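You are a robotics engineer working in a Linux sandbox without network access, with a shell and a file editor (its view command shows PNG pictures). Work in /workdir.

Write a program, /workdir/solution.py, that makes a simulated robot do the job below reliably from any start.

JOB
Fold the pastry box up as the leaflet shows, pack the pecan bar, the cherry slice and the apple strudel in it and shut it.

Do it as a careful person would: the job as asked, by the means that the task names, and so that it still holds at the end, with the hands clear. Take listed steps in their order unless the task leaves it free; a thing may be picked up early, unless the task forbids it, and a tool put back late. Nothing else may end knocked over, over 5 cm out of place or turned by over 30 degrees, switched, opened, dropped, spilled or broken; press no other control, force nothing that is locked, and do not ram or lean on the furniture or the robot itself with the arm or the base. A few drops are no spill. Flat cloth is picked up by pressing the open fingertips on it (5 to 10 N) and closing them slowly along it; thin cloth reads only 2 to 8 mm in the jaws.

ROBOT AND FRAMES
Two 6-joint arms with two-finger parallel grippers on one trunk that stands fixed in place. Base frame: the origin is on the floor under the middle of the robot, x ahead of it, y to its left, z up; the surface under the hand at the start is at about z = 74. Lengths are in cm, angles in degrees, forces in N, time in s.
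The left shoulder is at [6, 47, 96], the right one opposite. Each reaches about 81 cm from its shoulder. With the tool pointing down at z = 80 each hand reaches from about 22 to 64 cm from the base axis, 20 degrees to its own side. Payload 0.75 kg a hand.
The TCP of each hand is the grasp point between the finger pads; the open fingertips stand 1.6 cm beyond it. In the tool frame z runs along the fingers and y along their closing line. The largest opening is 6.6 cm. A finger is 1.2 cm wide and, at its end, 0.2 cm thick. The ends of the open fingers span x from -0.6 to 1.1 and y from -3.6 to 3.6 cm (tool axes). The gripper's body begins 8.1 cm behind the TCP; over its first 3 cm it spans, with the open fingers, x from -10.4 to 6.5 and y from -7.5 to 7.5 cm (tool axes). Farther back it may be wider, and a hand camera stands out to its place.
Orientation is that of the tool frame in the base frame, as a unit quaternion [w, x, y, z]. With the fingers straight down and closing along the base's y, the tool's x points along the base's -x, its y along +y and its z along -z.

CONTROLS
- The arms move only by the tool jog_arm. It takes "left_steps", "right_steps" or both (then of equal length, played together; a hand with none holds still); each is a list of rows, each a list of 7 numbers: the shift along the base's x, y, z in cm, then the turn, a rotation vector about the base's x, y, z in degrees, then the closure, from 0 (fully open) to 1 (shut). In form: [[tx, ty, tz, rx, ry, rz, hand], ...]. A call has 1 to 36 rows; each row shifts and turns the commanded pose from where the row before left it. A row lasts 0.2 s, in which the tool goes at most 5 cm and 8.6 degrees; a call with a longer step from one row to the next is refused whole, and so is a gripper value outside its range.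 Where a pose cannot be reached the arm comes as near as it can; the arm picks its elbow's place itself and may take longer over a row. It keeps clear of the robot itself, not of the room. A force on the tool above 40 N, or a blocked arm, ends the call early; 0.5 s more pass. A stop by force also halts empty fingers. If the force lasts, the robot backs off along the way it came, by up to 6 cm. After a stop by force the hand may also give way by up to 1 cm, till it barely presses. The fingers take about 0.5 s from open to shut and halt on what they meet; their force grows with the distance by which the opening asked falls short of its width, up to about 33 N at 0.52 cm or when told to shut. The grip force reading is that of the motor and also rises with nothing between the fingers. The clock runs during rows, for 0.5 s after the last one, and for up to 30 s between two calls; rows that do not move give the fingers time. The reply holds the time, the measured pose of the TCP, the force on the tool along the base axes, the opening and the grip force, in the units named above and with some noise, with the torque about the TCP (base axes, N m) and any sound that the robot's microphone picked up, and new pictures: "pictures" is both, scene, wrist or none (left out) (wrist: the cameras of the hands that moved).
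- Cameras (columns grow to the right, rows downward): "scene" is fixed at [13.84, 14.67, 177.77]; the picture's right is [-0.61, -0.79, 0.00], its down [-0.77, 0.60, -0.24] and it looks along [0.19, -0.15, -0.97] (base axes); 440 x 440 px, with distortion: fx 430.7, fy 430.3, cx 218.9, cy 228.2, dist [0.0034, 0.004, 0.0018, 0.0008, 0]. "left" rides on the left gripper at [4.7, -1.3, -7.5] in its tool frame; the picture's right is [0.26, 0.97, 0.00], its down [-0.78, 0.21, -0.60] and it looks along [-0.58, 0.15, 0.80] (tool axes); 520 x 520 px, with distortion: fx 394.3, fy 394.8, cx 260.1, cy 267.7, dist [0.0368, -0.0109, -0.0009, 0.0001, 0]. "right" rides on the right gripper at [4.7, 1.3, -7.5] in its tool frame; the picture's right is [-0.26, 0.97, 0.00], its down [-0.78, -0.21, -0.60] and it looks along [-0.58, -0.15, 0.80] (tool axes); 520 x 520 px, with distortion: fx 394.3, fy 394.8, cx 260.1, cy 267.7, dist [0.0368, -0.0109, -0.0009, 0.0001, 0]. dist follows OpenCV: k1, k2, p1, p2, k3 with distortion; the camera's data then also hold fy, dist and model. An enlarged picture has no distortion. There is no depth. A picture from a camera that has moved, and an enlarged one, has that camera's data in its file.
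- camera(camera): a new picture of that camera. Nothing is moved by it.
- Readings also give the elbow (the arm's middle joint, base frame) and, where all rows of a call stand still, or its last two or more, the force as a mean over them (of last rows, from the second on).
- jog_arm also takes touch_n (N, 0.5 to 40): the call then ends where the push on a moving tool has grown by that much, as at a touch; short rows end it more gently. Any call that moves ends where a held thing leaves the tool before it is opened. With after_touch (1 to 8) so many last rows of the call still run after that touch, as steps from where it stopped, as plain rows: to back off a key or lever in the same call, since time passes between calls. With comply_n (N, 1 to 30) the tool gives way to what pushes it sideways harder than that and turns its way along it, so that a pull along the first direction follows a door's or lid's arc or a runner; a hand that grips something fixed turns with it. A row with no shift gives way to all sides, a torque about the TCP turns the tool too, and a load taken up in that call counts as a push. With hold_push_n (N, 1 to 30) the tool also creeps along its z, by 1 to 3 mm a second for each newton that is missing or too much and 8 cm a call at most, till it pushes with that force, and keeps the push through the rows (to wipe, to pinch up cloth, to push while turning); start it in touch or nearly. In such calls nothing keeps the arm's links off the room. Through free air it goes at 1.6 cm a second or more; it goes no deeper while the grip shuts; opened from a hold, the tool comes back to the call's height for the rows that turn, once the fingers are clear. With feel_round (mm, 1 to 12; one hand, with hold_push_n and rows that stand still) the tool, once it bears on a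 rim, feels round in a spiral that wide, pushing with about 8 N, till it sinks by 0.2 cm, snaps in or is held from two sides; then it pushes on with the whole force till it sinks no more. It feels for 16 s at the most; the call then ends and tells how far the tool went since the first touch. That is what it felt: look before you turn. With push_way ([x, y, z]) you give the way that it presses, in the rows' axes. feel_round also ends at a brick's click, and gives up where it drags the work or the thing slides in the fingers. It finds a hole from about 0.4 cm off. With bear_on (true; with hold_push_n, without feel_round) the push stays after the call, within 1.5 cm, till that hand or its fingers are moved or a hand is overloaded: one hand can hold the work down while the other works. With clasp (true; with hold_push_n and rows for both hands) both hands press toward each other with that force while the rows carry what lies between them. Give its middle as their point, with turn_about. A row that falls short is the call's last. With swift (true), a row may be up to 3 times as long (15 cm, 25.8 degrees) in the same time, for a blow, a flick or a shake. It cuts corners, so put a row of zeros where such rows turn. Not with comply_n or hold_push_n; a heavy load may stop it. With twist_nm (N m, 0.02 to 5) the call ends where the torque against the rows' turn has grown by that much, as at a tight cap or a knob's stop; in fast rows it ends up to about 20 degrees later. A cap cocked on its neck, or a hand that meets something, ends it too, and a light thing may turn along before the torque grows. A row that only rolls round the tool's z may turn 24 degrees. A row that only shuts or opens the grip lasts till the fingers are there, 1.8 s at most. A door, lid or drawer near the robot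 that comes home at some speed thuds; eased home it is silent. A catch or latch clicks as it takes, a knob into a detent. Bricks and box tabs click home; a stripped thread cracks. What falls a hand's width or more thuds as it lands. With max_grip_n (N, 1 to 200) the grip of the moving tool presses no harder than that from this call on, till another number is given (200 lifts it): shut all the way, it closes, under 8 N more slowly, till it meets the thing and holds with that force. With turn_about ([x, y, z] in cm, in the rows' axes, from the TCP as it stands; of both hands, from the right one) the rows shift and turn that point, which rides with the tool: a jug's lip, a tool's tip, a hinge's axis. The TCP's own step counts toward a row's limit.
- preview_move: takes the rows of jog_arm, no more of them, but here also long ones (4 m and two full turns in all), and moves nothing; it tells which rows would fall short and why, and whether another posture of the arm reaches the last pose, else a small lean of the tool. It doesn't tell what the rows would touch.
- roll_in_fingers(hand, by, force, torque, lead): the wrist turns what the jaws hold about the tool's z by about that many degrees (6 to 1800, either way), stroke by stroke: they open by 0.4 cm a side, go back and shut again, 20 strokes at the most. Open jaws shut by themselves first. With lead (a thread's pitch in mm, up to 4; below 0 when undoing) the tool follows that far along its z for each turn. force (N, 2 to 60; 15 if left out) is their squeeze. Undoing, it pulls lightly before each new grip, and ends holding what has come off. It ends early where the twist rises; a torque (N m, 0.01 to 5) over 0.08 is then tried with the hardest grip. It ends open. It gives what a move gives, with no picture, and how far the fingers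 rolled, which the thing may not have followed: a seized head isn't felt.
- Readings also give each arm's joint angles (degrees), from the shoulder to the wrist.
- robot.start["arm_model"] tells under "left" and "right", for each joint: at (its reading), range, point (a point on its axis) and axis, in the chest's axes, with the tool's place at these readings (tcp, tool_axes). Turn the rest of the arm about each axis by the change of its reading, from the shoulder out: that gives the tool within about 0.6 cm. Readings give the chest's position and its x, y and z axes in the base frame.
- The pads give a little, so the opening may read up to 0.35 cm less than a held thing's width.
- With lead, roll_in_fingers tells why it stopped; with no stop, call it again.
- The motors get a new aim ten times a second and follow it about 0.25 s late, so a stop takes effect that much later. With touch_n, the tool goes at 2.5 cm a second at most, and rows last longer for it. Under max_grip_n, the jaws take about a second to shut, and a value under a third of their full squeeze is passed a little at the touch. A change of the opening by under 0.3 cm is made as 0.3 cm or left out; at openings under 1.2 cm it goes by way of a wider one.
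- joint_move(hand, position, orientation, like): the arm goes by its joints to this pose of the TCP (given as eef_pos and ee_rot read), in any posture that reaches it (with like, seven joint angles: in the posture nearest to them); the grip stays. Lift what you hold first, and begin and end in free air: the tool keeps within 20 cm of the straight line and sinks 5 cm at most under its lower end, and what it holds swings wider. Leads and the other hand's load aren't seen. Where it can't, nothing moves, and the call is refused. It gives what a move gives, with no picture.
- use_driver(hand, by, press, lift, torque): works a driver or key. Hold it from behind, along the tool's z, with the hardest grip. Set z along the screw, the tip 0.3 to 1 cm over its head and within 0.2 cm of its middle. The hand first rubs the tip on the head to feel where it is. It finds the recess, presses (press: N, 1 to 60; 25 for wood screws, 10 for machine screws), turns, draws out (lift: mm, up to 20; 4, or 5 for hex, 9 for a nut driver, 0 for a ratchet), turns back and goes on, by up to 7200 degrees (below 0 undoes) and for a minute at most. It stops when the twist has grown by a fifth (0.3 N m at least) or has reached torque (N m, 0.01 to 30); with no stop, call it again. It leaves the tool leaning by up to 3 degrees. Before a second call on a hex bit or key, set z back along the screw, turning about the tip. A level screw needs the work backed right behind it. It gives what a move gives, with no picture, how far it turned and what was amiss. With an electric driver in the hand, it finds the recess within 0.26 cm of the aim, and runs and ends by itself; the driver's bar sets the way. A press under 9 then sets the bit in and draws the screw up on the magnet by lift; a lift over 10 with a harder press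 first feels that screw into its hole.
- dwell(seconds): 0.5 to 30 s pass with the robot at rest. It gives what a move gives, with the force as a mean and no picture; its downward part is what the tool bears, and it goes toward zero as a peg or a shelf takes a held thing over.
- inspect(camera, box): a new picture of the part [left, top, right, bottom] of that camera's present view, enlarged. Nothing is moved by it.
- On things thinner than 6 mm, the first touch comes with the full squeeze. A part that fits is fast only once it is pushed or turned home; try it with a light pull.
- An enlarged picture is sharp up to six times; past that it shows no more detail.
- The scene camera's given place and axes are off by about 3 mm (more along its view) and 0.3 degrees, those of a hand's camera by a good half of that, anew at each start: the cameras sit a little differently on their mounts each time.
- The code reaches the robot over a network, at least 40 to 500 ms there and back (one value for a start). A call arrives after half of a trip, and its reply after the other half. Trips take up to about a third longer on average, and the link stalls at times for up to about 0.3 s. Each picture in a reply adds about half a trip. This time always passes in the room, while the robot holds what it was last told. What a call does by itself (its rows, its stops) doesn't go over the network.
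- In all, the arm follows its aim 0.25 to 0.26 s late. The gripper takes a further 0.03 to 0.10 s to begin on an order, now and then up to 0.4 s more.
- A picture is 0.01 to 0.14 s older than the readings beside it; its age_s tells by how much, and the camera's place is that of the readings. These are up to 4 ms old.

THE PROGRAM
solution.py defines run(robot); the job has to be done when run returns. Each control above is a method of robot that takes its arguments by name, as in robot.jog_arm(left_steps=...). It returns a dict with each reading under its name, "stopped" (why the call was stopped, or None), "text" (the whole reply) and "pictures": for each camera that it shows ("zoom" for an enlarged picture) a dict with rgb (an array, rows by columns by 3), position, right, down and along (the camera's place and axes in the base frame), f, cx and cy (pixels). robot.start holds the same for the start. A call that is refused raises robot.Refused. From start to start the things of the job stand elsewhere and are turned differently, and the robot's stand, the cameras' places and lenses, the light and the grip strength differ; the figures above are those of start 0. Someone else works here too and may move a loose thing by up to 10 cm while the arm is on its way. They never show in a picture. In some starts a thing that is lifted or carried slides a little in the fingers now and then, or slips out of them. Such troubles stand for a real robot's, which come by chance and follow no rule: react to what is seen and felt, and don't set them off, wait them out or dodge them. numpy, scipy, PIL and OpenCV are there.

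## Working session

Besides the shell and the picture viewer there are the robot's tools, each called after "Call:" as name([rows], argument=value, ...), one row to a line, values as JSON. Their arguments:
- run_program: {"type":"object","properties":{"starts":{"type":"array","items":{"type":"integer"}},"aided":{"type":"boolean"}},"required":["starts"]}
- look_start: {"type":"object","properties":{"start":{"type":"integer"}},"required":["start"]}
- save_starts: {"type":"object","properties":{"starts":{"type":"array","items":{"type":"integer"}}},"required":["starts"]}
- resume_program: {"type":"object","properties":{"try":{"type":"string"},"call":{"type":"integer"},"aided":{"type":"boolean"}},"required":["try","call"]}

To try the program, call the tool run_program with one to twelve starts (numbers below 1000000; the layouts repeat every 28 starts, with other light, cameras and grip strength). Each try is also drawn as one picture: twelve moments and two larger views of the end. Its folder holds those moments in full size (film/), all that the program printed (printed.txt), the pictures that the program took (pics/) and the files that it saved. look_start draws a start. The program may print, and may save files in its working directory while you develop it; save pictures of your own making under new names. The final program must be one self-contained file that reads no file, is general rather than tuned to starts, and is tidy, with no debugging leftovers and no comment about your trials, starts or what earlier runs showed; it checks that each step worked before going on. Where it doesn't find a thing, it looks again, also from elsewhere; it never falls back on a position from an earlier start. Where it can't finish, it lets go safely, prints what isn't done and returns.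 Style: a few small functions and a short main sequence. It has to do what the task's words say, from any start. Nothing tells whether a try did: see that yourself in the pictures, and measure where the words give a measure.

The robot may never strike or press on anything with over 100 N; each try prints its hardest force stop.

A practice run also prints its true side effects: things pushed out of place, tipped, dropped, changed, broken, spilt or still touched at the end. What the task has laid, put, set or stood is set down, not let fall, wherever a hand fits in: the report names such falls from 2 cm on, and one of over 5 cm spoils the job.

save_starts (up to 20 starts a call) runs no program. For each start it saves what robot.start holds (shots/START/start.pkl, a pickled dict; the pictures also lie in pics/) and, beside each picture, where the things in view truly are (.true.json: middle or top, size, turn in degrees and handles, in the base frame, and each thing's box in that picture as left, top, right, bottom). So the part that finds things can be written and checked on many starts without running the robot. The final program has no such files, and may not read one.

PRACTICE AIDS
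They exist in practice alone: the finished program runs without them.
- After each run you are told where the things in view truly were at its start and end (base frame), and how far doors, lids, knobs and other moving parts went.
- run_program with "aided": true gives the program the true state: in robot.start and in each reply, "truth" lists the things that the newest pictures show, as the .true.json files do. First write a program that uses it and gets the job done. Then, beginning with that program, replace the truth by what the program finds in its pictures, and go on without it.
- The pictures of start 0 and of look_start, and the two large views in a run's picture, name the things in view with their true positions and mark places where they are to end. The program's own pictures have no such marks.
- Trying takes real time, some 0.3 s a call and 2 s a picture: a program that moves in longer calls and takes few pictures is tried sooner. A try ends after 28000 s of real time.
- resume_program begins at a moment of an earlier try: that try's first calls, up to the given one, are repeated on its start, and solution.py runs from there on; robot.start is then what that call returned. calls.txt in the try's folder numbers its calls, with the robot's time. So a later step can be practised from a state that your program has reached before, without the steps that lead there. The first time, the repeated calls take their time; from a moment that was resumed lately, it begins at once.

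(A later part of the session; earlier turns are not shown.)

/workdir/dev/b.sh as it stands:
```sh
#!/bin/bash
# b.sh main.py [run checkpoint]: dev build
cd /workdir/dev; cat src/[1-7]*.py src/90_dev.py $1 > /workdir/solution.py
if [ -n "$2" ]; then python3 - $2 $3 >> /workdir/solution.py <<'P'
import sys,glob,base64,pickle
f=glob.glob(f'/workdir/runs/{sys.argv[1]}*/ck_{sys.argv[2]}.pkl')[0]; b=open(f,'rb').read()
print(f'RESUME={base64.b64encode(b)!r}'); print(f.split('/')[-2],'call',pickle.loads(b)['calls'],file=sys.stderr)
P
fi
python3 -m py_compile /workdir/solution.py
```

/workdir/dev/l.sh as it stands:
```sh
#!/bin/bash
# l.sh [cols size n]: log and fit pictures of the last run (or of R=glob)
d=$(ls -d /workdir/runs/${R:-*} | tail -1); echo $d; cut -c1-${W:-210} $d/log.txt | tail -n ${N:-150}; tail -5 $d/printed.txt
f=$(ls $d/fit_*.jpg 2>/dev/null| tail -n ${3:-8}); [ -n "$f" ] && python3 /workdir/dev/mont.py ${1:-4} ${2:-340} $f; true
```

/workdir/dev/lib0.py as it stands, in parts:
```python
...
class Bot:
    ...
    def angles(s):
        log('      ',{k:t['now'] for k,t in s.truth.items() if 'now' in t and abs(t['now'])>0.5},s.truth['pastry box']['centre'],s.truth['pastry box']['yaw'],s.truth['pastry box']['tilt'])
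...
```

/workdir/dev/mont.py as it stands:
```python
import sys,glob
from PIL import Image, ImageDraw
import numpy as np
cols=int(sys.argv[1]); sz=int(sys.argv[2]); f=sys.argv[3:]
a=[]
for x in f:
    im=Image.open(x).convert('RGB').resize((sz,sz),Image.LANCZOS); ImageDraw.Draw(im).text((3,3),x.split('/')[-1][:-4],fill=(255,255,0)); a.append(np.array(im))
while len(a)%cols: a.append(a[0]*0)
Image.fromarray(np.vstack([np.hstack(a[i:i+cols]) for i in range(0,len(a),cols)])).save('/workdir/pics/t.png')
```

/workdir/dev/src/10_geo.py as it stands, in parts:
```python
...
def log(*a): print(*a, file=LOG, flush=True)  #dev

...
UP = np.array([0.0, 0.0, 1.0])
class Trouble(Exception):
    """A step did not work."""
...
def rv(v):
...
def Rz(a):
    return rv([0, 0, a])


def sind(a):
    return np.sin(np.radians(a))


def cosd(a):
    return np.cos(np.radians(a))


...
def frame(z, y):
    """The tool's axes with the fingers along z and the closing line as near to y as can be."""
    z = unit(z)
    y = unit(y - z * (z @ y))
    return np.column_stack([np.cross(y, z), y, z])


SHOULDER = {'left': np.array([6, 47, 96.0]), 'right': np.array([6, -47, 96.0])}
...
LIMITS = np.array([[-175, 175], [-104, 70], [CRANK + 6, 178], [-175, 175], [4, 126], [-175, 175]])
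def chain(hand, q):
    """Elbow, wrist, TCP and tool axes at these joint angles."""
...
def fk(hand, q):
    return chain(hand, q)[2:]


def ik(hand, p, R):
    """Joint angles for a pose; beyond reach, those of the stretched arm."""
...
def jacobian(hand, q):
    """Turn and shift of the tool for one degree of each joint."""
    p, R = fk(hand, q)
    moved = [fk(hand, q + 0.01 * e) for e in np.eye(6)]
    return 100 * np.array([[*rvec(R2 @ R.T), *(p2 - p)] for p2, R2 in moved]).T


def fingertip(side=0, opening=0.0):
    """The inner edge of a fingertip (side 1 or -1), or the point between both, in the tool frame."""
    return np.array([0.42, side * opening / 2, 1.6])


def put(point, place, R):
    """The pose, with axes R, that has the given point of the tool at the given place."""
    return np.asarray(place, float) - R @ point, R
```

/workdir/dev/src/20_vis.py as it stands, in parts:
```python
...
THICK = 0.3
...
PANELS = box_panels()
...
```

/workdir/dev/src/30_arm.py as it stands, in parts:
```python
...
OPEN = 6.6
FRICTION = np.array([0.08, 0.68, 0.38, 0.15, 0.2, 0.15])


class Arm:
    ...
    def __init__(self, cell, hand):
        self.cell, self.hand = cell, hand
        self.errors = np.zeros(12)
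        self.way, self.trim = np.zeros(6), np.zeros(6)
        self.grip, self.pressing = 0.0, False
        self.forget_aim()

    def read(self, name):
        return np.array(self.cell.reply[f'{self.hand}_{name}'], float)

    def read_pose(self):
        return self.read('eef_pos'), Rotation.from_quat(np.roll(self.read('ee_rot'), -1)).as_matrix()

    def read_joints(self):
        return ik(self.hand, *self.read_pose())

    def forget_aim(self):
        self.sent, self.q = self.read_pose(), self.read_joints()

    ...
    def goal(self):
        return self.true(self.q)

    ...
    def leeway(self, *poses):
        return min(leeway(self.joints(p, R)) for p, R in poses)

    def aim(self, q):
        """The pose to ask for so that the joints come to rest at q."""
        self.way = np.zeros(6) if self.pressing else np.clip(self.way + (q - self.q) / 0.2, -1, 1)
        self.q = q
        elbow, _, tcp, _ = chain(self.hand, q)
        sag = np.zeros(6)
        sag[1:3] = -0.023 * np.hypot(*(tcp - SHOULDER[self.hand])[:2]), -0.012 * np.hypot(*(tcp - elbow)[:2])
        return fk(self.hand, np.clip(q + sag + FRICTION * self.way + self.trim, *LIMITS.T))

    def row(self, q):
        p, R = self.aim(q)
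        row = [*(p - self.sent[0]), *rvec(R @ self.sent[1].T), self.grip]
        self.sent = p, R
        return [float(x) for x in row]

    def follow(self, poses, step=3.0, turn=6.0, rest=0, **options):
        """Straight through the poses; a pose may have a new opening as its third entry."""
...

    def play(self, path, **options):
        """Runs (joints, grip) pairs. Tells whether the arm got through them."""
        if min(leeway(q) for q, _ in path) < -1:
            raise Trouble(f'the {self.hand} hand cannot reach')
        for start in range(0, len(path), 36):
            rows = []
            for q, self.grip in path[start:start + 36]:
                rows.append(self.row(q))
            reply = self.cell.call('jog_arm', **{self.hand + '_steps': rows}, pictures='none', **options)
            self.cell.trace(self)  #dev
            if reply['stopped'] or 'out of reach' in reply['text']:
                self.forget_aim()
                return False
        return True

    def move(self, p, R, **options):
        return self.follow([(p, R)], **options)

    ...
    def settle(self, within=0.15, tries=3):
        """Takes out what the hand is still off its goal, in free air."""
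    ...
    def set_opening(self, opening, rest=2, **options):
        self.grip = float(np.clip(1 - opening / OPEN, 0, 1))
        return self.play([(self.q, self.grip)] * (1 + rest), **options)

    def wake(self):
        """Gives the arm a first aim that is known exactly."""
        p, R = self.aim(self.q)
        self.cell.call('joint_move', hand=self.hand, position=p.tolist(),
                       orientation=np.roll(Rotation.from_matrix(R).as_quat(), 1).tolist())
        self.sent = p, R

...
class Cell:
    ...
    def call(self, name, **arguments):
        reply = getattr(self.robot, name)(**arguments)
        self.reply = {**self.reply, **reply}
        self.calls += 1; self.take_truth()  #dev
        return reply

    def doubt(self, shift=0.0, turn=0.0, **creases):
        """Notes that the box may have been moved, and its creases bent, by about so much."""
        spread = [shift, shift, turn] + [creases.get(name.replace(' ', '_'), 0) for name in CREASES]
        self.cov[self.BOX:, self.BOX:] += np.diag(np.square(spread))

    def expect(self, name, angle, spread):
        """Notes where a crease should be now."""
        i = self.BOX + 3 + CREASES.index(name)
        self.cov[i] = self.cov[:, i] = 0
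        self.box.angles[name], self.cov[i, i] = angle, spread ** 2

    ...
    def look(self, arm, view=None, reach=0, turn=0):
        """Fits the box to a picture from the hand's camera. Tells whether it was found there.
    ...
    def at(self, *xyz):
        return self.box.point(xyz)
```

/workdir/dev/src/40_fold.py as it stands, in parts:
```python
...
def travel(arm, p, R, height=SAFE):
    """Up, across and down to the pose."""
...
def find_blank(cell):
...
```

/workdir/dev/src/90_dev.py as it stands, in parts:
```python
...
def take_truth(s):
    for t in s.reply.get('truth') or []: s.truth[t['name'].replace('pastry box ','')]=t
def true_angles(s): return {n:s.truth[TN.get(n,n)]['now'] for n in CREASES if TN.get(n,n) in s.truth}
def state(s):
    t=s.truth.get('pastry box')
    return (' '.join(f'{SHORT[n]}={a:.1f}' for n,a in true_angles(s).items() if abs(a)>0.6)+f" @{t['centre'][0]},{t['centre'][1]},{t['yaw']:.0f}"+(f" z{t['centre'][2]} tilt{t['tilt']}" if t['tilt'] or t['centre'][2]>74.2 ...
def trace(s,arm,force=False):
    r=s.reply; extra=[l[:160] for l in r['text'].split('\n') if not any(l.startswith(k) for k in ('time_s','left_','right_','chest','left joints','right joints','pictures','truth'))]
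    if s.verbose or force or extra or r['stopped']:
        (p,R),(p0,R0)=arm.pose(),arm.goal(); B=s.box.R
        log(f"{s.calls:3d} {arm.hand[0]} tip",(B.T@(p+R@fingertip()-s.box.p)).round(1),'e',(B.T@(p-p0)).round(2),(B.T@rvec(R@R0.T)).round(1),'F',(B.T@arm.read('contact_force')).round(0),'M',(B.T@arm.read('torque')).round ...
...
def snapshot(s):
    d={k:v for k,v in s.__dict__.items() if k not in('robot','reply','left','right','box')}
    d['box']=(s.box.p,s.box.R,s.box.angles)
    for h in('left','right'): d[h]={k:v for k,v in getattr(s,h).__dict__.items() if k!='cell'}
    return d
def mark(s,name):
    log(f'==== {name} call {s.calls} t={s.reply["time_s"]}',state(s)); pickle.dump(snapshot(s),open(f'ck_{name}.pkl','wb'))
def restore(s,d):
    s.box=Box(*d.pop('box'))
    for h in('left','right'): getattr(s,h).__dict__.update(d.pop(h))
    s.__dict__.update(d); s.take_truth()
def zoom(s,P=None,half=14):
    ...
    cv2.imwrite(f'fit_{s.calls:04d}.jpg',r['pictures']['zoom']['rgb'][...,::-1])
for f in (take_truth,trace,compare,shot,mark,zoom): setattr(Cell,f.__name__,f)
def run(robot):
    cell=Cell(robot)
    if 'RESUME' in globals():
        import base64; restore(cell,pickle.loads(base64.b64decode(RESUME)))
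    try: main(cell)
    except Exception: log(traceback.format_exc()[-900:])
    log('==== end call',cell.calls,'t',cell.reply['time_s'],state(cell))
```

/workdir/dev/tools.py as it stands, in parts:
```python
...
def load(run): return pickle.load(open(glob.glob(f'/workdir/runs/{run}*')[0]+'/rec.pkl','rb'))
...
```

```bash
cd /workdir/dev; python3 - <<'P'
import re
s=open('src/90_dev.py').read()
s=s.replace("""def restore(s,d):""","""SNAPS={}
def snap(s): SNAPS[s.calls]=pickle.dumps(snapshot(s))
def restore(s,d):""").replace("for f in (take_truth,","for f in (snap,take_truth,").replace("    log('==== end call'","    pickle.dump(SNAPS,open('snaps.pkl','wb'))\n    log('==== end call'")
open('src/90_dev.py','w').write(s)
s=open('src/30_arm.py').read()
s=s.replace("self.calls += 1; self.take_truth()  #dev","self.calls += 1; self.take_truth(); self.snap()  #dev")
open('src/30_arm.py','w').write(s)
s=open('b.sh').read()
s=s.replace("f=glob.glob(f'/workdir/runs/{sys.argv[1]}*/ck_{sys.argv[2]}.pkl')[0]; b=open(f,'rb').read()",
"""k=sys.argv[2]
f=glob.glob(f'/workdir/runs/{sys.argv[1]}*/'+('snaps.pkl' if k.isdigit() else f'ck_{k}.pkl'))[0]; b=open(f,'rb').read()
if k.isdigit(): b=pickle.loads(b)[int(k)]""")
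open('b.sh','w').write(s)
P
cat > m1.py <<'P'
def main(cell):
    arm=cell.left
    n=-cell.box.R[:,0]; d=1.3; C=cell.at(-8.4+d,0,0.3)
    def tool(a,s): return rv(a*np.cross(n,UP))@frame(-UP,s*n)
    def pose(a,w,depth,s,lean=0): return (*put(fingertip(-s,w),C-depth*UP-lean*n,tool(a,s)),)
    s=max((1,-1),key=lambda s:arm.leeway(pose(0,6.6,0,s),pose(45,5,0,s)))
    cell.verbose=1
    depth=1.2
    arm.set_opening(0,0,max_grip_n=12); w=arm.read('opening')
    for top in (10,20,32):
        arm.move(*pose(top,w,depth,s,0.8),turn=1.5); w=arm.read('opening'); a=top
    def release(a,w):
        arm.set_opening(w,0)
        arm.follow([(*pose(a,6.6,depth,s,0.3),6.6)],step=0.3,rest=2)
        arm.move(*pose(3,6.6,depth,s,0.3),turn=4)
    cell.call('dwell',seconds=30); cell.trace(arm)
    release(a,w)
    cell.call('dwell',seconds=30); cell.trace(arm)
    for a,t in ((10,0),(10,30),(34,0),(34,0),(34,30),(50,0),(50,30)):
        arm.set_opening(0,0,max_grip_n=18); w=arm.read('opening')
        if w>1: arm.move(*pose(3,w,depth,s,0.3),rest=5); w=arm.read('opening')
        arm.move(*pose(a,min(w,.3),depth,s,0.3),turn=4); w=arm.read('opening')
        if t: cell.call('dwell',seconds=t); cell.trace(arm)
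        release(a,w)
P
./b.sh m1.py 027 planted
```

```text
027_start15 call 39
```

Call:
resume_program(try="027_start15", call=39, aided=true)

```text
start 15: the program ran to its end; ended at 338 s after 52 calls; force stops 1, the hardest at 40 N; side effects: bake box is still touched; picture: runs/029_start15/film.png
truly, at the start (base frame, cm): pastry box middle [40.1, 19.1, 74.1], turned 15.0 degrees; pecan bar middle [47.5, -34.0, 75.6], turned 115.0 degrees; pastry box inside top [40.1, 19.3, 74.3], turned 15.0 degrees; cherry slice middle [44.4, -27.3, 75.5], turned 115.0 degrees; apple strudel middle [41.2, -20.6, 75.8], turned 113.0 degrees; pastry box front wall middle [42.9, 8.3, 74.1], turned to -0.0 degrees (shut 90.0, open 0.0); pastry box left side middle [29.8, 16.4, 74.1], turned to 0.0 degrees (shut 90.0, open 0.0); pastry box wall top middle [43.6, 5.8, 74.1], turned to -0.0 degrees (shut 90.0, open 0.0); pastry box left front ear middle [32.7, 5.4, 74.1], turned to -0.0 degrees (shut 90.0, open 0.0); pastry box inner wall middle [44.2, 3.3, 74.1], turned to -0.0 degrees (shut 90.0, open 0.0); pastry box right side middle [50.4, 21.8, 74.1], turned to 0.0 degrees (shut 90.0, open 0.0); pastry box back wall middle [37.3, 29.9, 74.1], turned to -0.0 degrees (shut 90.0, open 0.0); pastry box right front ear middle [53.3, 10.7, 74.1], turned to -0.0 degrees (shut 90.0, open 0.0); pastry box left back ear middle [27.0, 27.2, 74.1], turned to 0.0 degrees (shut 90.0, open 0.0); pastry box right back ear middle [47.6, 32.5, 74.1], turned to 0.0 degrees (shut 90.0, open 0.0); pastry box lid middle [34.6, 40.2, 74.1], turned to 0.0 degrees (shut 90.0, open 0.0)
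truly, at the end (base frame, cm): pastry box middle [41.8, 18.5, 74.1], turned 15.0 degrees; pecan bar middle [47.5, -34.0, 75.6], turned 115.0 degrees; pastry box inside top [41.8, 18.6, 74.3], turned 15.0 degrees; cherry slice middle [44.4, -27.3, 75.5], turned 115.0 degrees; apple strudel middle [41.2, -20.6, 75.8], turned 113.0 degrees; pastry box left side middle [33.2, 16.1, 76.4], turned to 76.3 degrees (shut 90.0, open 0.0); pastry box left front ear middle [36.2, 5.1, 76.3], turned to 0.2 degrees (shut 90.0, open 0.0); pastry box front wall middle [44.8, 7.7, 74.2], turned to 0.2 degrees (shut 90.0, open 0.0); pastry box back wall middle [38.9, 29.2, 74.2], turned to 0.1 degrees (shut 90.0, open 0.0); pastry box wall top middle [45.4, 5.2, 74.2], turned to -0.1 degrees (shut 90.0, open 0.0); pastry box inner wall middle [46.1, 2.7, 74.2], turned to -0.0 degrees (shut 90.0, open 0.0); pastry box right side middle [52.1, 21.3, 74.2], turned to 0.8 degrees (shut 90.0, open 0.0); pastry box right back ear middle [49.2, 32.0, 74.2], turned to 0.6 degrees (shut 90.0, open 0.0); pastry box lid middle [36.1, 39.5, 74.2], turned to -0.1 degrees (shut 90.0, open 0.0); pastry box right front ear middle [55.1, 10.2, 74.2], turned to 0.5 degrees (shut 90.0, open 0.0); pastry box right lid wing middle [45.4, 42.3, 74.2], turned to 0.1 degrees (shut 90.0, open 0.0)
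truly, parts that move: pastry box front wall turns from 90 (shut) to 0 (open) degrees: -0 at the start, -0 to 0.4 on the way, 0.2 at the end; pastry box left side turns from 90 (shut) to 0 (open) degrees: 0 at the start, 0 to 129.4 on the way, 76.3 at the end; pastry box wall top turns from 90 (shut) to 0 (open) degrees: -0 at the start, -0.1 to -0 on the way, -0.1 at the end; pastry box left front ear turns from 90 (shut) to 0 (open) degrees: -0 at the start, -0 to 1.2 on the way, 0.2 at the end; pastry box inner wall turns from 90 (shut) to 0 (open) degrees: -0 at the start, -0 to -0 on the way, -0 at the end; pastry box right side turns from 90 (shut) to 0 (open) degrees: 0 at the start, 0 to 1 on the way, 0.8 at the end; pastry box back wall turns from 90 (shut) to 0 (open) degrees: -0 at the start, -0 to 0.1 on the way, 0.1 at the end; pastry box right front ear turns from 90 (shut) to 0 (open) degrees: -0 at the start, -0 to 0.5 on the way, 0.5 at the end
```

```bash
cd /workdir/dev; ./l.sh 3 440 3 | sed 's/ e \[.*op / op /; s/LFE.*@/@/'
```

```text
/workdir/runs/029_start15
 40 l tip [-9.3 -0.4  0.5] op 5.34/10 left=29.6 @40.1,19.5,18 
 41 l tip [-9.2 -0.5  0.9] op 5.18/10 left=40.0 @40.2,19.5,18 
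 42 l tip [-8.9 -0.5  1.3] op 4.93/10 left=54.2 @40.2,19.4,18 
 43 l tip [-8.7 -0.5  1.7] op 4.35/10 left=69.7 @40.2,19.4,18 
 44 l tip [-9.  -0.8  1.5] op 3.74/9 left=60.6 @40.9,19.4,18 
 45 l tip [-9.1 -0.8  1.6] op 4.16/0 left=50.9 @41.0,19.4,18 
 46 l tip [-9.7 -0.9  2.2] op 6.34/0 left=34.0 @41.2,19.4,18 
 47 l tip [-10.2  -0.9   0.6] op 6.46/0 left=34.0 @41.2,19.4,18 
 48 l tip [-10.1  -1.    0.6] op 6.50/0 left=34.0 @41.4,19.2,18 
 49 l tip [-9.3 -0.8  0.5] op 3.58/16 left=34.1 @41.0,19.1,17 
 50 l tip [-9.2 -0.9  0.5] op 3.58/16 left=35.3 @41.0,19.1,17 
 51 l tip [-7.9 -1.4  0.8] op 3.49/16 left=43.4 @42.4,18.7,15 
 52 l tip [-8.  -1.4  0.8] op 3.94/14 left=33.7 @42.6,18.7,15 
 53 l tip [-9.  -1.3  1. ] op 6.59/0 left=33.4 @42.7,18.8,15 
 54 l tip [-9.1 -1.3  0.6] op 6.59/1 left=33.4 @42.7,18.8,15 
 55 l tip [-8.6 -0.8  0.5] op 3.68/16 left=31.4 @41.9,18.5,14 
 56 l tip [-8.6 -0.8  0.5] op 3.65/17 left=32.1 @41.9,18.5,14 
 57 l tip [-7.7 -1.2  0.8] op 3.58/16 left=40.4 @42.8,18.3,13 
 58 l tip [-7.5 -1.3  0.8] op 3.58/16 left=40.4 @43.1,18.2,13 
 59 l tip [-7.4 -1.3  0.8] op 3.58/32 left=40.4 @43.1,18.2,13 
 60 l tip [-8.7 -1.1  1. ] op 6.40/0 left=34.1 @43.1,18.3,13 
 61 l tip [-8.7 -1.1  0.6] op 6.43/2 left=34.1 @43.1,18.3,13 
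 62 l tip [-8.6 -0.8  0.5] op 3.71/16 left=32.0 @42.0,18.1,12 
 63 l tip [-8.6 -0.8  0.5] op 3.68/16 left=32.7 @42.0,18.1,12 
 64 l tip [-8.1 -1.1  1.5] op 3.33/14 left=62.5 @42.2,18.0,12 stopped in row 8 (left hand): the force on the tool pass
 65 l tip [-8.1 -1.1  1.7] op 3.58/7 left=44.8 @42.6,18.2,13  stops so far: 1, the hardest at 40 N
 66 l tip [-8.8 -1.   2.2] op 6.56/0 left=34.1 @42.6,18.3,13  stops so far: 1, the hardest at 40 N
 67 l tip [-9.3 -1.   0.5] op 6.59/0 left=34.1 @42.6,18.3,13  stops so far: 1, the hardest at 40 N
 68 l tip [-9.2 -0.8  0.6] op 3.42/16 left=34.6 @41.5,17.9,12  stops so far: 1, the hardest at 40 N
 69 l tip [-9.  -0.9  0.7] op 3.14/17 left=37.6 @41.7,18.1,13  stops so far: 1, the hardest at 40 N
 70 l tip [-7.8 -1.4  1.7] op 3.04/16 left=70.5 @42.3,18.1,14  stops so far: 1, the hardest at 40 N
 71 l tip [-7.7 -1.4  1.5] op 3.65/16 left=61.8 @42.5,18.1,14  stops so far: 1, the hardest at 40 N
 72 l tip [-8.9 -1.   2.2] op 6.50/0 left=36.1 @42.4,18.3,14  stops so far: 1, the hardest at 40 N
 73 l tip [-9.5 -0.9  0.5] op 6.56/0 left=35.8 @42.4,18.4,14  stops so far: 1, the hardest at 40 N
 74 l tip [-9.2 -0.6  0.5] op 3.49/16 left=35.6 @41.3,18.0,12  stops so far: 1, the hardest at 40 N
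 75 l tip [-8.4 -0.8  0.8] op 2.18/6 left=57.9 @41.5,18.2,14  stops so far: 1, the hardest at 40 N
 76 l tip [-7.1 -0.8  0.5] op 0.29/17 left=115.8 @41.5,18.3,14  stops so far: 1, the hardest at 40 N
 77 l tip [-6.9 -0.8  0.5] op 0.26/16 left=117.9 @41.6,18.3,14  stops so far: 1, the hardest at 40 N
 78 l tip [-7.  -0.8  0.6] op 0.32/3 left=118.6 @41.5,18.4,14  stops so far: 1, the hardest at 40 N
 79 l tip [-9.1 -0.8  2.2] op 6.46/0 left=70.0 @41.9,18.4,14  stops so far: 1, the hardest at 40 N
 80 l tip [-9.7 -0.8  0.6] op 6.53/0 left=70.0 @41.9,18.4,14  stops so far: 1, the hardest at 40 N
 81 l tip [-9.6 -0.6  0.4] op 0.22/17 left=91.7 @39.1,17.9,14  stops so far: 1, the hardest at 40 N
 82 l tip [-7.1 -1.   1. ] op 1.41/17 left=116.3 @41.8,18.4,15  stops so far: 1, the hardest at 40 N
 83 l tip [-7.1 -1.   1.1] op 1.60/11 left=114.2 @41.9,18.4,15  stops so far: 1, the hardest at 40 N
 84 l tip [-8.7 -1.   2.9] op 6.46/0 left=70.0 @41.9,18.4,15  stops so far: 1, the hardest at 40 N
 85 l tip [-9.8 -0.9  0.6] op 6.53/0 left=70.0 @41.9,18.4,15  stops so far: 1, the hardest at 40 N
 86 l tip [-9.4 -0.6  0.4] op 0.19/16 left=91.4 @39.3,17.9,15  stops so far: 1, the hardest at 40 N
 87 l tip [-7.2 -1.   1. ] op 1.44/18 left=115.8 @41.7,18.4,15  stops so far: 1, the hardest at 40 N
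 88 l tip [-6.7 -0.9  0.7] op 0.48/16 left=129.4 right=0.8 @41.8,18.4,15  stops so far: 1, the hardest at 40 N
 89 l tip [-7.  -0.9  1. ] op 1.31/0 left=119.8 right=0.8 @41.8,18.4,15  stops so far: 1, the hardest at 40 N
 90 l tip [-8.6 -0.9  2.9] op 6.40/0 left=76.3 right=0.8 @41.8,18.5,15  stops so far: 1, the hardest at 40 N
 91 l tip [-9.8 -0.9  0.6] op 6.50/0 left=76.3 right=0.8 @41.8,18.5,15  stops so far: 1, the hardest at 40 N
==== end call 91 t 337.5 left=76.3 right=0.8 @41.8,18.5,15
```

```bash
cd /workdir/dev; python3 - <<'P'
s=open('src/90_dev.py').read()
s=s.replace("def snap(s): SNAPS[s.calls]=pickle.dumps(snapshot(s))","REPLIES={}\ndef snap(s):\n    SNAPS[s.calls]=pickle.dumps(snapshot(s))\n    REPLIES[s.calls]={**{k:v for k,v in s.reply.items() if k not in ('pictures','text','arm_model')},'sent':{h:getattr(s,h).sent for h in ('left','right')}}")
s=s.replace("pickle.dump(SNAPS,open('snaps.pkl','wb'))","pickle.dump(SNAPS,open('snaps.pkl','wb')); pickle.dump(REPLIES,open('replies.pkl','wb'))")
open('src/90_dev.py','w').write(s)
P
cat > m1.py <<'P'
def main(cell):
    arm=cell.left; rng=np.random.default_rng(0)
    arm.pressing=False
    p,R=arm.goal(); arm.move(p+8*UP,R)
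    for P,head in (((44,22),0),((38,36),-40),((46,10),20)):
        R=Rz(head)@frame(-UP,np.array([1.0,0,0]))
        arm.pressing=False
        travel(arm,*put(fingertip(),[*P,76],R),height=82); arm.pressing=True
        for k in range(16):
            arm.move(*put(fingertip(),np.array([*P,74.3-rng.uniform(0.3,1.3)])+rng.uniform(-.7,.7,3)*[1,1,0],rv(rng.uniform(-1.2,1.2,3))@R),rest=2,step=0.5)
P
./b.sh m1.py 029 80
```

```text
029_start15 call 80
```

Call:
resume_program(try="029_start15", call=80, aided=true)

```text
start 15: the program ran to its end; ended at 374 s after 57 calls; force stops 1, the hardest at 40 N; side effects: none; picture: runs/030_start15/film.png
truly, at the start (base frame, cm): pastry box middle [40.1, 19.1, 74.1], turned 15.0 degrees; pecan bar middle [47.5, -34.0, 75.6], turned 115.0 degrees; pastry box inside top [40.1, 19.3, 74.3], turned 15.0 degrees; cherry slice middle [44.4, -27.3, 75.5], turned 115.0 degrees; apple strudel middle [41.2, -20.6, 75.8], turned 113.0 degrees; pastry box front wall middle [42.9, 8.3, 74.1], turned to -0.0 degrees (shut 90.0, open 0.0); pastry box left side middle [29.8, 16.4, 74.1], turned to 0.0 degrees (shut 90.0, open 0.0); pastry box wall top middle [43.6, 5.8, 74.1], turned to -0.0 degrees (shut 90.0, open 0.0); pastry box left front ear middle [32.7, 5.4, 74.1], turned to -0.0 degrees (shut 90.0, open 0.0); pastry box inner wall middle [44.2, 3.3, 74.1], turned to -0.0 degrees (shut 90.0, open 0.0); pastry box right side middle [50.4, 21.8, 74.1], turned to 0.0 degrees (shut 90.0, open 0.0); pastry box back wall middle [37.3, 29.9, 74.1], turned to -0.0 degrees (shut 90.0, open 0.0); pastry box right front ear middle [53.3, 10.7, 74.1], turned to -0.0 degrees (shut 90.0, open 0.0); pastry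 box left back ear middle [27.0, 27.2, 74.1], turned to 0.0 degrees (shut 90.0, open 0.0); pastry box right back ear middle [47.6, 32.5, 74.1], turned to 0.0 degrees (shut 90.0, open 0.0); pastry box lid middle [34.6, 40.2, 74.1], turned to 0.0 degrees (shut 90.0, open 0.0)
truly, at the end (base frame, cm): pastry box middle [41.5, 18.8, 74.2], turned 13.0 degrees; pecan bar middle [47.5, -34.0, 75.6], turned 115.0 degrees; cherry slice middle [44.4, -27.3, 75.5], turned 115.0 degrees; apple strudel middle [41.2, -20.6, 75.8], turned 113.0 degrees; pastry box front wall middle [44.1, 7.9, 74.1], turned to 0.0 degrees (shut 90.0, open 0.0); pastry box wall top middle [44.7, 5.4, 74.2], turned to 0.0 degrees (shut 90.0, open 0.0); pastry box inner wall middle [45.3, 2.9, 74.2], turned to -0.0 degrees (shut 90.0, open 0.0); pastry box right front ear middle [54.5, 10.1, 74.2], turned to 0.0 degrees (shut 90.0, open 0.0); pastry box left front ear middle [35.2, 5.6, 76.3], turned to 0.9 degrees (shut 90.0, open 0.0); pastry box right side middle [51.9, 21.3, 74.2], turned to 0.8 degrees (shut 90.0, open 0.0); pastry box left side middle [32.6, 16.7, 76.3], turned to 69.8 degrees (shut 90.0, open 0.0); pastry box back wall middle [39.0, 29.7, 74.2], turned to -0.0 degrees (shut 90.0, open 0.0); pastry box left back ear middle [30.0, 27.5, 76.3], turned to 0.1 degrees (shut 90.0, open 0.0); box leaflet middle [71.6, 11.9, 87.3], turned -75.0 degrees; pastry box lid middle [36.5, 40.1, 74.1], turned to 0.0 degrees (shut 90.0, open 0.0); pastry box left lid wing middle [27.0, 38.1, 74.2], turned to 1.3 degrees (shut 90.0, open 0.0)
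truly, parts that move: pastry box front wall turns from 90 (shut) to 0 (open) degrees: -0 at the start, -0 to 0.4 on the way, 0 at the end; pastry box left side turns from 90 (shut) to 0 (open) degrees: 0 at the start, 0 to 118.6 on the way, 69.8 at the end; pastry box wall top turns from 90 (shut) to 0 (open) degrees: -0 at the start, -0 to -0 on the way, 0 at the end; pastry box left front ear turns from 90 (shut) to 0 (open) degrees: -0 at the start, -0 to 1.2 on the way, 0.9 at the end; pastry box inner wall turns from 90 (shut) to 0 (open) degrees: -0 at the start, -0 to -0 on the way, -0 at the end; pastry box right side turns from 90 (shut) to 0 (open) degrees: 0 at the start, 0 to 1 on the way, 0.8 at the end; pastry box back wall turns from 90 (shut) to 0 (open) degrees: -0 at the start, -0 to 0.1 on the way, -0 at the end; pastry box right front ear turns from 90 (shut) to 0 (open) degrees: -0 at the start, -0 to 0.1 on the way, 0 at the end
```

```bash
cd /workdir/dev; cat off.py | head -20; cat > k.py <<'P'
import sys,glob,pickle,os
os.chdir('/tmp')
exec(open('/workdir/dev/src/10_geo.py').read())
d=sorted(glob.glob('/workdir/runs/'+(sys.argv[1] if len(sys.argv)>1 else '*')))[-1]
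Rp=pickle.load(open(d+'/replies.pkl','rb')); h=sys.argv[2] if len(sys.argv)>2 else 'left'
D=[];T=[];G=[]
for c,r in Rp.items():
    p=np.array(r[h+'_eef_pos']); R=Rotation.from_quat(np.roll(r[h+'_ee_rot'],-1)).as_matrix()
    q=ik(h,p,R); qs=ik(h,*r['sent'][h]); J=jacobian(h,q)
    tau=J[:3].T@r[h+'_torque']+J[3:].T@r[h+'_contact_force']*180/np.pi/100
    e,w,t,_=chain(h,q)
    D.append(q-qs);T.append(tau);G.append([np.hypot(*(x-SHOULDER[h])[:2]) for x in (e,w,t)])
D,T,G=map(np.array,(D,T,G))
for j in range(6):
    A=np.column_stack([T[:,j],np.ones(len(T))]+([G[:,2]] if j==1 else [G[:,2]-G[:,0]] if j==2 else []))
    x=np.linalg.lstsq(A,D[:,j],rcond=None)[0]
    print(j,'deg/Nm',x.round(4),'resid',(A@x-D[:,j]).std().round(3),'std',D[:,j].std().round(2),T[:,j].std().round(2))
P
python3 k.py
```

```text
import os,glob,json,sys; os.chdir('/tmp')
for f in sorted(glob.glob('/workdir/dev/src/*.py')):
    if not f.endswith('80_main.py'): exec(compile(open(f).read(),f,'exec'))
from PIL import Image
def out(im,name='t'): Image.fromarray(im).save(f'/workdir/pics/{name}.png')
def sheet(ims,cols,sz=None,name='t'):
    ims=[cv2.resize(i,(sz,sz),interpolation=cv2.INTER_AREA) if sz else i for i in ims]
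    while len(ims)%cols: ims.append(ims[0]*0)
    out(np.vstack([np.hstack(ims[i:i+cols]) for i in range(0,len(ims),cols)]),name)
class Fake:
    def __init__(s,n):
        s.start=pickle.load(open(f'/workdir/shots/{n}/start.pkl','rb')); s.th={}
        for f in glob.glob(f'/workdir/shots/{n}/pics/*.true.json'):
            for t in json.load(open(f))['things']: s.th[t['name']]=t
0 deg/Nm [ 0.77 -0.06] resid 0.306 std 0.47 0.46
1 deg/Nm [ 0.11 -1.27  0.02] resid 0.515 std 0.59 2.02
2 deg/Nm [ 0.15 -0.77  0.05] resid 0.232 std 0.51 2.76
3 deg/Nm [-0.36  0.31] resid 0.873 std 0.88 0.24
4 deg/Nm [0.07 0.07] resid 0.67 std 0.68 1.59
5 deg/Nm [ 3.16 -0.21] resid 0.952 std 0.98 0.07
```

```bash
cd /workdir/dev; cat >> k.py <<'P'
for i in range(3,22): print(D[i].round(2),T[i].round(2))
P
python3 k.py | tail -19; python3 - <<'P'
import pickle,glob
R=pickle.load(open(sorted(glob.glob('/workdir/runs/*'))[-1]+'/replies.pkl','rb'))
print({k:v for k,v in R[95].items() if k not in('truth',) and not k.startswith('right')})
P
```

```text
[-0.2  -0.55  0.52 -0.07 -0.1   0.09] [-0.09 -0.12  2.53 -0.18  1.58 -0.04]
[ 1.12 -0.3  -0.31  0.28  0.39  0.29] [ 1.3  -4.24 -3.54  0.37 -0.93 -0.01]
[ 0.35 -0.44 -0.16  0.69 -0.56  0.26] [ 0.46 -4.02 -4.74  0.49 -1.53  0.08]
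[ 0.13 -0.66  0.84 -0.04 -0.45 -0.06] [ 0.32  0.73  2.6  -0.03  1.37 -0.03]
[ 0.12 -0.65  0.23 -0.02 -0.22  0.55] [-0.33 -1.69 -1.04  0.01  0.04  0.05]
[ 0.01  0.09 -0.05  0.35 -0.41  0.31] [ 0.26 -2.   -3.99  0.4  -1.76  0.1 ]
[-0.56 -0.55  0.58 -0.07 -0.42 -0.05] [-0.13 -2.18  0.13 -0.12  0.81 -0.06]
[-0.27 -1.08  1.05  0.06  0.12 -0.24] [-0.4  -3.06  1.6  -0.1   2.54 -0.01]
[-0.2  -0.48  0.75  0.06 -0.47  0.12] [ 0.05  0.08  2.12  0.03  1.32 -0.02]
[-0.08 -0.23 -0.23  0.18 -0.31  0.1 ] [ 0.11 -1.14 -1.28  0.16 -0.6   0.05]
[ 0.22 -0.7   0.8  -0.17 -0.08  0.02] [ 0.12 -0.58  2.45 -0.06  1.76 -0.07]
[ 0.28 -1.01  0.56 -0.23  0.28 -0.19] [ 0.05 -3.47  1.81 -0.11  2.57 -0.14]
[ 0.33  0.04 -0.12 -0.07 -0.56  0.48] [ 0.19 -2.22 -3.58  0.17 -1.43 -0.03]
[-0.34 -0.76 -0.38  0.1  -0.65  0.32] [-0.79 -5.34 -5.71 -0.04 -1.72  0.05]
[ 0.18 -1.04  1.01 -0.22 -0.4   0.25] [ 0.34 -1.83  2.34  0.02  2.24 -0.11]
[ 0.33 -0.03 -0.41  0.11 -0.13  0.78] [ 0.16 -2.89 -4.42  0.2  -1.74  0.  ]
[ 0.11  1.2   0.47  0.02 -0.45  0.35] [ 0.08  2.2   0.95 -0.03 -0.37 -0.02]
[-0.43  0.75 -0.58  1.36  0.97 -1.21] [-0.13  0.12 -2.62  0.02 -1.47  0.02]
[-0.36 -0.76 -0.59  1.25  1.32 -0.89] [ 0.02 -1.29 -1.4   0.12 -0.22  0.04]
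{'stopped': None, 'time_s': 300.9, 'left_eef_pos': [43.35, 21.05, 76.02], 'left_ee_rot': [-0.011, 0.687, 0.727, -0.024], 'left_contact_force': [-9.1, 6.6, 13.1], 'left_torque': [0.09, 0.23, -0.15], 'left_opening': 6.59, 'left_grip_force': 0.8, 'left_joint angles': [33.7, 38.8, 0.0, 92.2, 3.2, 50.8, -55.2], 'left_elbow': [25.5, 34.0, 115.7], "left joints allow a turn about the tool's z of": [120.0, -230.0], 'chest position': [-0.01, -0.01, 96.01], 'chest axes': [[1.0, 0.0, 0.0002], [0.0, 1.0, 0.0], [-0.0002, 0.0, 1.0]], 'stops so far': '1, the hardest at 40 N', 'left_mean force': [-9.26, 6.78, 12.76], 'sent': {'left': (array([43.55484266, 21.11306139, 75.43273716]), array([[-0.06798066,  0.99629154, -0.05274283],
       [ 0.99753723,  0.06696054, -0.02087509],
       [-0.01726599, -0.05403204, -0.99838992]])), 'right': (array([ 31.27, -16.5 , 106.35]), array([[-0.99996   , -0.00403982, -0.00797964],
       [-0.00395982,  0.999942  , -0.01001555],
       [ 0.00801964, -0.00998355, -0.999918  ]]))}}
```

```bash
cd /workdir/dev; python3 - <<'P'
s=open('src/30_arm.py').read()
s=s.replace("FRICTION = np.array([0.08, 0.68, 0.38, 0.15, 0.2, 0.15])\n","FRICTION = np.array([0.08, 0.68, 0.38, 0.15, 0.2, 0.15])\nGIVE = np.array([0.7, 0.19, 0.19, 0.9, 0.13, 2.0])\n")
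s=s.replace("self.grip, self.pressing = 0.0, False","self.grip, self.load = 0.0, np.zeros(3)")
s=s.replace("self.sent, self.q = self.read_pose(), self.read_joints()","self.sent, self.q, self.load = self.read_pose(), self.read_joints(), np.zeros(3)")
s=s.replace('''"""The pose to ask for so that the joints come to rest at q."""
        self.way = np.zeros(6) if self.pressing else np.clip(self.way + (q - self.q) / 0.2, -1, 1)''','''"""The pose to ask for so that the joints come to rest at q, pushing with the load."""
        self.way = np.clip(self.way + (q - self.q) / 0.2, -1, 1)''')
s=s.replace("""        return fk(self.hand, np.clip(q + sag + FRICTION * self.way + self.trim, *LIMITS.T))""","""        push = GIVE * (self.load @ jacobian(self.hand, q)[3:]) * 1.8 / np.pi if self.load.any() else 0
        return fk(self.hand, np.clip(q + sag + push + FRICTION * self.way + self.trim, *LIMITS.T))""")
s=s.replace('''    def play(self, path, **options):
        """Runs (joints, grip) pairs. Tells whether the arm got through them."""
        if min(leeway(q) for q, _ in path) < -1:
            raise Trouble(f'the {self.hand} hand cannot reach')
        for start in range(0, len(path), 36):
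            rows = []
            for q, self.grip in path[start:start + 36]:
                rows.append(self.row(q))''','''    def play(self, path, load=None, **options):
        """Runs (joints, grip) pairs while the load goes to a new one. Tells whether the arm got through."""
        if min(leeway(q) for q, _ in path) < -1:
            raise Trouble(f'the {self.hand} hand cannot reach')
        loads = np.linspace(self.load, self.load if load is None else load, len(path) + 1)[1:]
        for start in range(0, len(path), 36):
            rows = []
            for (q, self.grip), self.load in zip(path[start:start + 36], loads[start:]):
                rows.append(self.row(q))''')
s=s.replace('''    def wake(self):''','''    def push(self, load):
        """Stays where it is and pushes with this force."""
        return self.play([(self.q, self.grip)] * (1 + int(np.linalg.norm(load - self.load) / 4)), load=load)

    def wake(self):''')
open('src/30_arm.py','w').write(s)
s=open('src/90_dev.py').read()
s=s.replace("""def trace(s,arm,force=False):
    r=s.reply; extra=[l[:160] for l in r['text'].split('\\n') if not any(l.startswith(k) for k in ('time_s',""","""def trace(s,arm,force=False):
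    r=s.reply; extra=[l[:160] for l in r['text'].split('\\n') if not any(l.startswith(k) for k in ('stops so','time_s',""")
s=s.replace("for n,a in true_angles(s).items() if abs(a)>0.6)","for n,a in true_angles(s).items() if abs(a)>2.5 and (every or abs(a-LAST.get(n,0))>0.25))").replace("def state(s):","LAST={}\ndef state(s,every=False):\n    try: return state0(s,every)\n    finally: LAST.update(true_angles(s))\ndef state0(s,every):")
s=s.replace("""t={s.reply["time_s"]}',state(s))""","""t={s.reply["time_s"]}',state(s,True))""").replace("cell.reply['time_s'],state(cell))","cell.reply['time_s'],state(cell,True))")
open('src/90_dev.py','w').write(s)
P
cat > src/50_crease.py <<'P'
# ---------------------------------------------------------------- creasing a panel that lies on the table
PRESS, SQUEEZE, ROCK = 20.0, 11.0, 44.0


class Pinch:
    """One fingertip stands on the card inside a crease; the other takes the panel's edge and,
    as the hand rocks inward and shuts, carries it up and over."""

    def __init__(self, cell, name, along, width):
        self.cell, self.arm, self.name, self.along, self.width = cell, cell.left, name, along, width
        self.side = 1
        self.aim()
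        self.side = max((1, -1), key=self.room)

    def aim(self):
        parent, point, axis, _ = PANELS[self.name]
        box, angle = self.cell.box, self.cell.box.angles[self.name]
        self.out = box.R @ np.cross([*axis, 0], UP)
        self.crease = box.point([*(point + np.abs(axis) * self.along), THICK], parent)
        self.inset = min(OPEN - 0.45 - self.width * cosd(angle) - angle / 150, 0.85 * self.width)
        self.anchor = self.crease - self.inset * self.out

    def room(self, side):
        self.side = side
        return self.arm.leeway(self.pose(0, OPEN), self.pose(0, OPEN, 10), self.pose(ROCK, 2))

    def pose(self, tilt, opening, lift=0.0):
        R = rv(tilt * np.cross(self.out, UP)) @ frame(-UP, self.side * self.out)
        return put(fingertip(-self.side, opening), self.anchor + lift * UP, R)

    def opening_for(self, angle, tilt):
        """The opening at which the outer finger has the panel at this angle."""
        r = np.linspace(0, self.width, 200)
        u = r * cosd(angle) + THICK / 2 * sind(angle) + self.inset
        z = r * sind(angle) - THICK / 2 * (cosd(angle) + 1)
        across, up = u * cosd(tilt) + z * sind(tilt), z * cosd(tilt) - u * sind(tilt)
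        return (across - 0.05 * up)[up >= 0].max(initial=0.4)

    def level(self):
        """The tilt at which the outer fingertip is just off the table."""
        for tilt in np.arange(-1, -7, -0.8):
            self.arm.move(*self.pose(tilt, OPEN), rest=1)
            if self.arm.read('torque') @ np.cross(self.out, UP) > 0:
                break
        return tilt + 0.8

    def fold(self, peak):
        arm, flat = self.arm, self.cell.box.angles[self.name] < 6
        tilt = 1 if flat else 3
        arm.follow([self.pose(tilt, OPEN, self.width + 0.5), self.pose(tilt, OPEN, 0.8)], step=1.2)
        arm.settle()
        arm.move(*self.pose(tilt, OPEN), step=0.4)
        arm.push(-PRESS * UP)
        if flat:
            tilt = self.level()
        arm.move(*self.pose(tilt, OPEN), rest=2, load=-PRESS * (UP + 0.4 * self.out))
        opening = asked = OPEN
        for _ in range(24):
            goal = self.opening_for(92 + (peak - 92) * max(tilt, 0) / ROCK, max(tilt, 0))
            if opening > asked + 0.25 or opening < goal + 0.2:
                if tilt >= ROCK:
                    break
                tilt = min(ROCK, tilt + 7)
                goal = self.opening_for(92 + (peak - 92) * tilt / ROCK, tilt)
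            asked = max(goal - 0.1, opening - 0.7)
            self.anchor = self.anchor - 0.15 * self.out
            if not arm.follow([(*self.pose(tilt, opening - 0.2), asked)], turn=1.5, rest=3, max_grip_n=SQUEEZE):
                break
            opening = arm.read('opening')
            log('      tilt',round(tilt,1),'asked',round(asked,2),'goal',round(goal,2))  #dev
        self.cell.zoom()  #dev
        opening = arm.read('opening')
        arm.grip = 1 - opening / OPEN
        arm.follow([(*self.pose(tilt, OPEN), OPEN)], step=0.3, rest=2, load=-0.6 * PRESS * UP)
        arm.push(np.zeros(3))
        arm.follow([self.pose(tilt, OPEN, self.width + 1), self.pose(0, OPEN, 11)])
P
cat > m1.py <<'P'
def main(cell):
    arm=cell.left
    arm.wake(); find_blank(cell)
    pinch=Pinch(cell,'left',0,4.5)
    travel(arm,*pinch.pose(0,OPEN,11)); cell.look(arm)
    cell.mark('above'); cell.verbose=1
    for k in range(3):
        pinch.aim(); log('inset',pinch.inset)
        pinch.fold(146)
        cell.doubt(1.5,3); cell.expect('left',cell.box.angles['left']+28,20)
        cell.look(arm)
P
./b.sh m1.py
```

```text
(no output)
```

Call:
run_program(starts=[15], aided=true)

```text
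start 15: the program ran to its end; ended at 133 s after 77 calls; force stops 1, the hardest at 40 N; side effects: none; picture: runs/031_start15/film.png
truly, at the start (base frame, cm): pastry box middle [40.1, 19.1, 74.1], turned 15.0 degrees; pecan bar middle [47.5, -34.0, 75.6], turned 115.0 degrees; pastry box inside top [40.1, 19.3, 74.3], turned 15.0 degrees; cherry slice middle [44.4, -27.3, 75.5], turned 115.0 degrees; apple strudel middle [41.2, -20.6, 75.8], turned 113.0 degrees; pastry box front wall middle [42.9, 8.3, 74.1], turned to -0.0 degrees (shut 90.0, open 0.0); pastry box left side middle [29.8, 16.4, 74.1], turned to 0.0 degrees (shut 90.0, open 0.0); pastry box wall top middle [43.6, 5.8, 74.1], turned to -0.0 degrees (shut 90.0, open 0.0); pastry box left front ear middle [32.7, 5.4, 74.1], turned to -0.0 degrees (shut 90.0, open 0.0); pastry box inner wall middle [44.2, 3.3, 74.1], turned to -0.0 degrees (shut 90.0, open 0.0); pastry box right side middle [50.4, 21.8, 74.1], turned to 0.0 degrees (shut 90.0, open 0.0); pastry box back wall middle [37.3, 29.9, 74.1], turned to -0.0 degrees (shut 90.0, open 0.0); pastry box right front ear middle [53.3, 10.7, 74.1], turned to -0.0 degrees (shut 90.0, open 0.0); pastry box left back ear middle [27.0, 27.2, 74.1], turned to 0.0 degrees (shut 90.0, open 0.0); pastry box right back ear middle [47.6, 32.5, 74.1], turned to 0.0 degrees (shut 90.0, open 0.0); pastry box lid middle [34.6, 40.2, 74.1], turned to 0.0 degrees (shut 90.0, open 0.0)
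truly, at the end (base frame, cm): pastry box middle [29.2, 16.5, 74.2], turned 7.0 degrees; pecan bar middle [47.5, -34.0, 75.6], turned 115.0 degrees; pastry box inside top [29.2, 16.7, 74.3], turned 7.0 degrees; cherry slice middle [44.4, -27.3, 75.5], turned 115.0 degrees; apple strudel middle [41.2, -20.6, 75.8], turned 113.0 degrees; pastry box right side middle [39.8, 17.8, 74.2], turned to 0.1 degrees (shut 90.0, open 0.0); pastry box back wall middle [27.9, 27.6, 74.2], turned to 0.0 degrees (shut 90.0, open 0.0); pastry box front wall middle [30.5, 5.4, 74.2], turned to 0.1 degrees (shut 90.0, open 0.0); pastry box left side middle [18.6, 15.3, 74.2], turned to 0.1 degrees (shut 90.0, open 0.0); pastry box right back ear middle [38.4, 28.8, 74.2], turned to 0.1 degrees (shut 90.0, open 0.0); pastry box wall top middle [30.8, 2.8, 74.2], turned to -0.0 degrees (shut 90.0, open 0.0); pastry box right front ear middle [41.1, 6.4, 74.2], turned to 0.0 degrees (shut 90.0, open 0.0); pastry box left back ear middle [17.3, 26.3, 74.2], turned to 0.1 degrees (shut 90.0, open 0.0); pastry box inner wall middle [31.1, 0.3, 74.2], turned to -0.0 degrees (shut 90.0, open 0.0); pastry box left front ear middle [20.0, 3.9, 74.2], turned to 0.1 degrees (shut 90.0, open 0.0); pastry box lid middle [26.6, 38.2, 74.2], turned to -0.0 degrees (shut 90.0, open 0.0)
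truly, parts that move: pastry box front wall turns from 90 (shut) to 0 (open) degrees: -0 at the start, -0 to 0.1 on the way, 0.1 at the end; pastry box left side turns from 90 (shut) to 0 (open) degrees: 0 at the start, 0 to 0.1 on the way, 0.1 at the end; pastry box wall top turns from 90 (shut) to 0 (open) degrees: -0 at the start, -0 to -0 on the way, -0 at the end; pastry box left front ear turns from 90 (shut) to 0 (open) degrees: -0 at the start, -0 to 0.1 on the way, 0.1 at the end; pastry box inner wall turns from 90 (shut) to 0 (open) degrees: -0 at the start, -0 to -0 on the way, -0 at the end; pastry box right side turns from 90 (shut) to 0 (open) degrees: 0 at the start, 0 to 0.1 on the way, 0.1 at the end; pastry box back wall turns from 90 (shut) to 0 (open) degrees: -0 at the start, -0 to -0 on the way, 0 at the end; pastry box right front ear turns from 90 (shut) to 0 (open) degrees: -0 at the start, -0 to 0.1 on the way, 0 at the end
```

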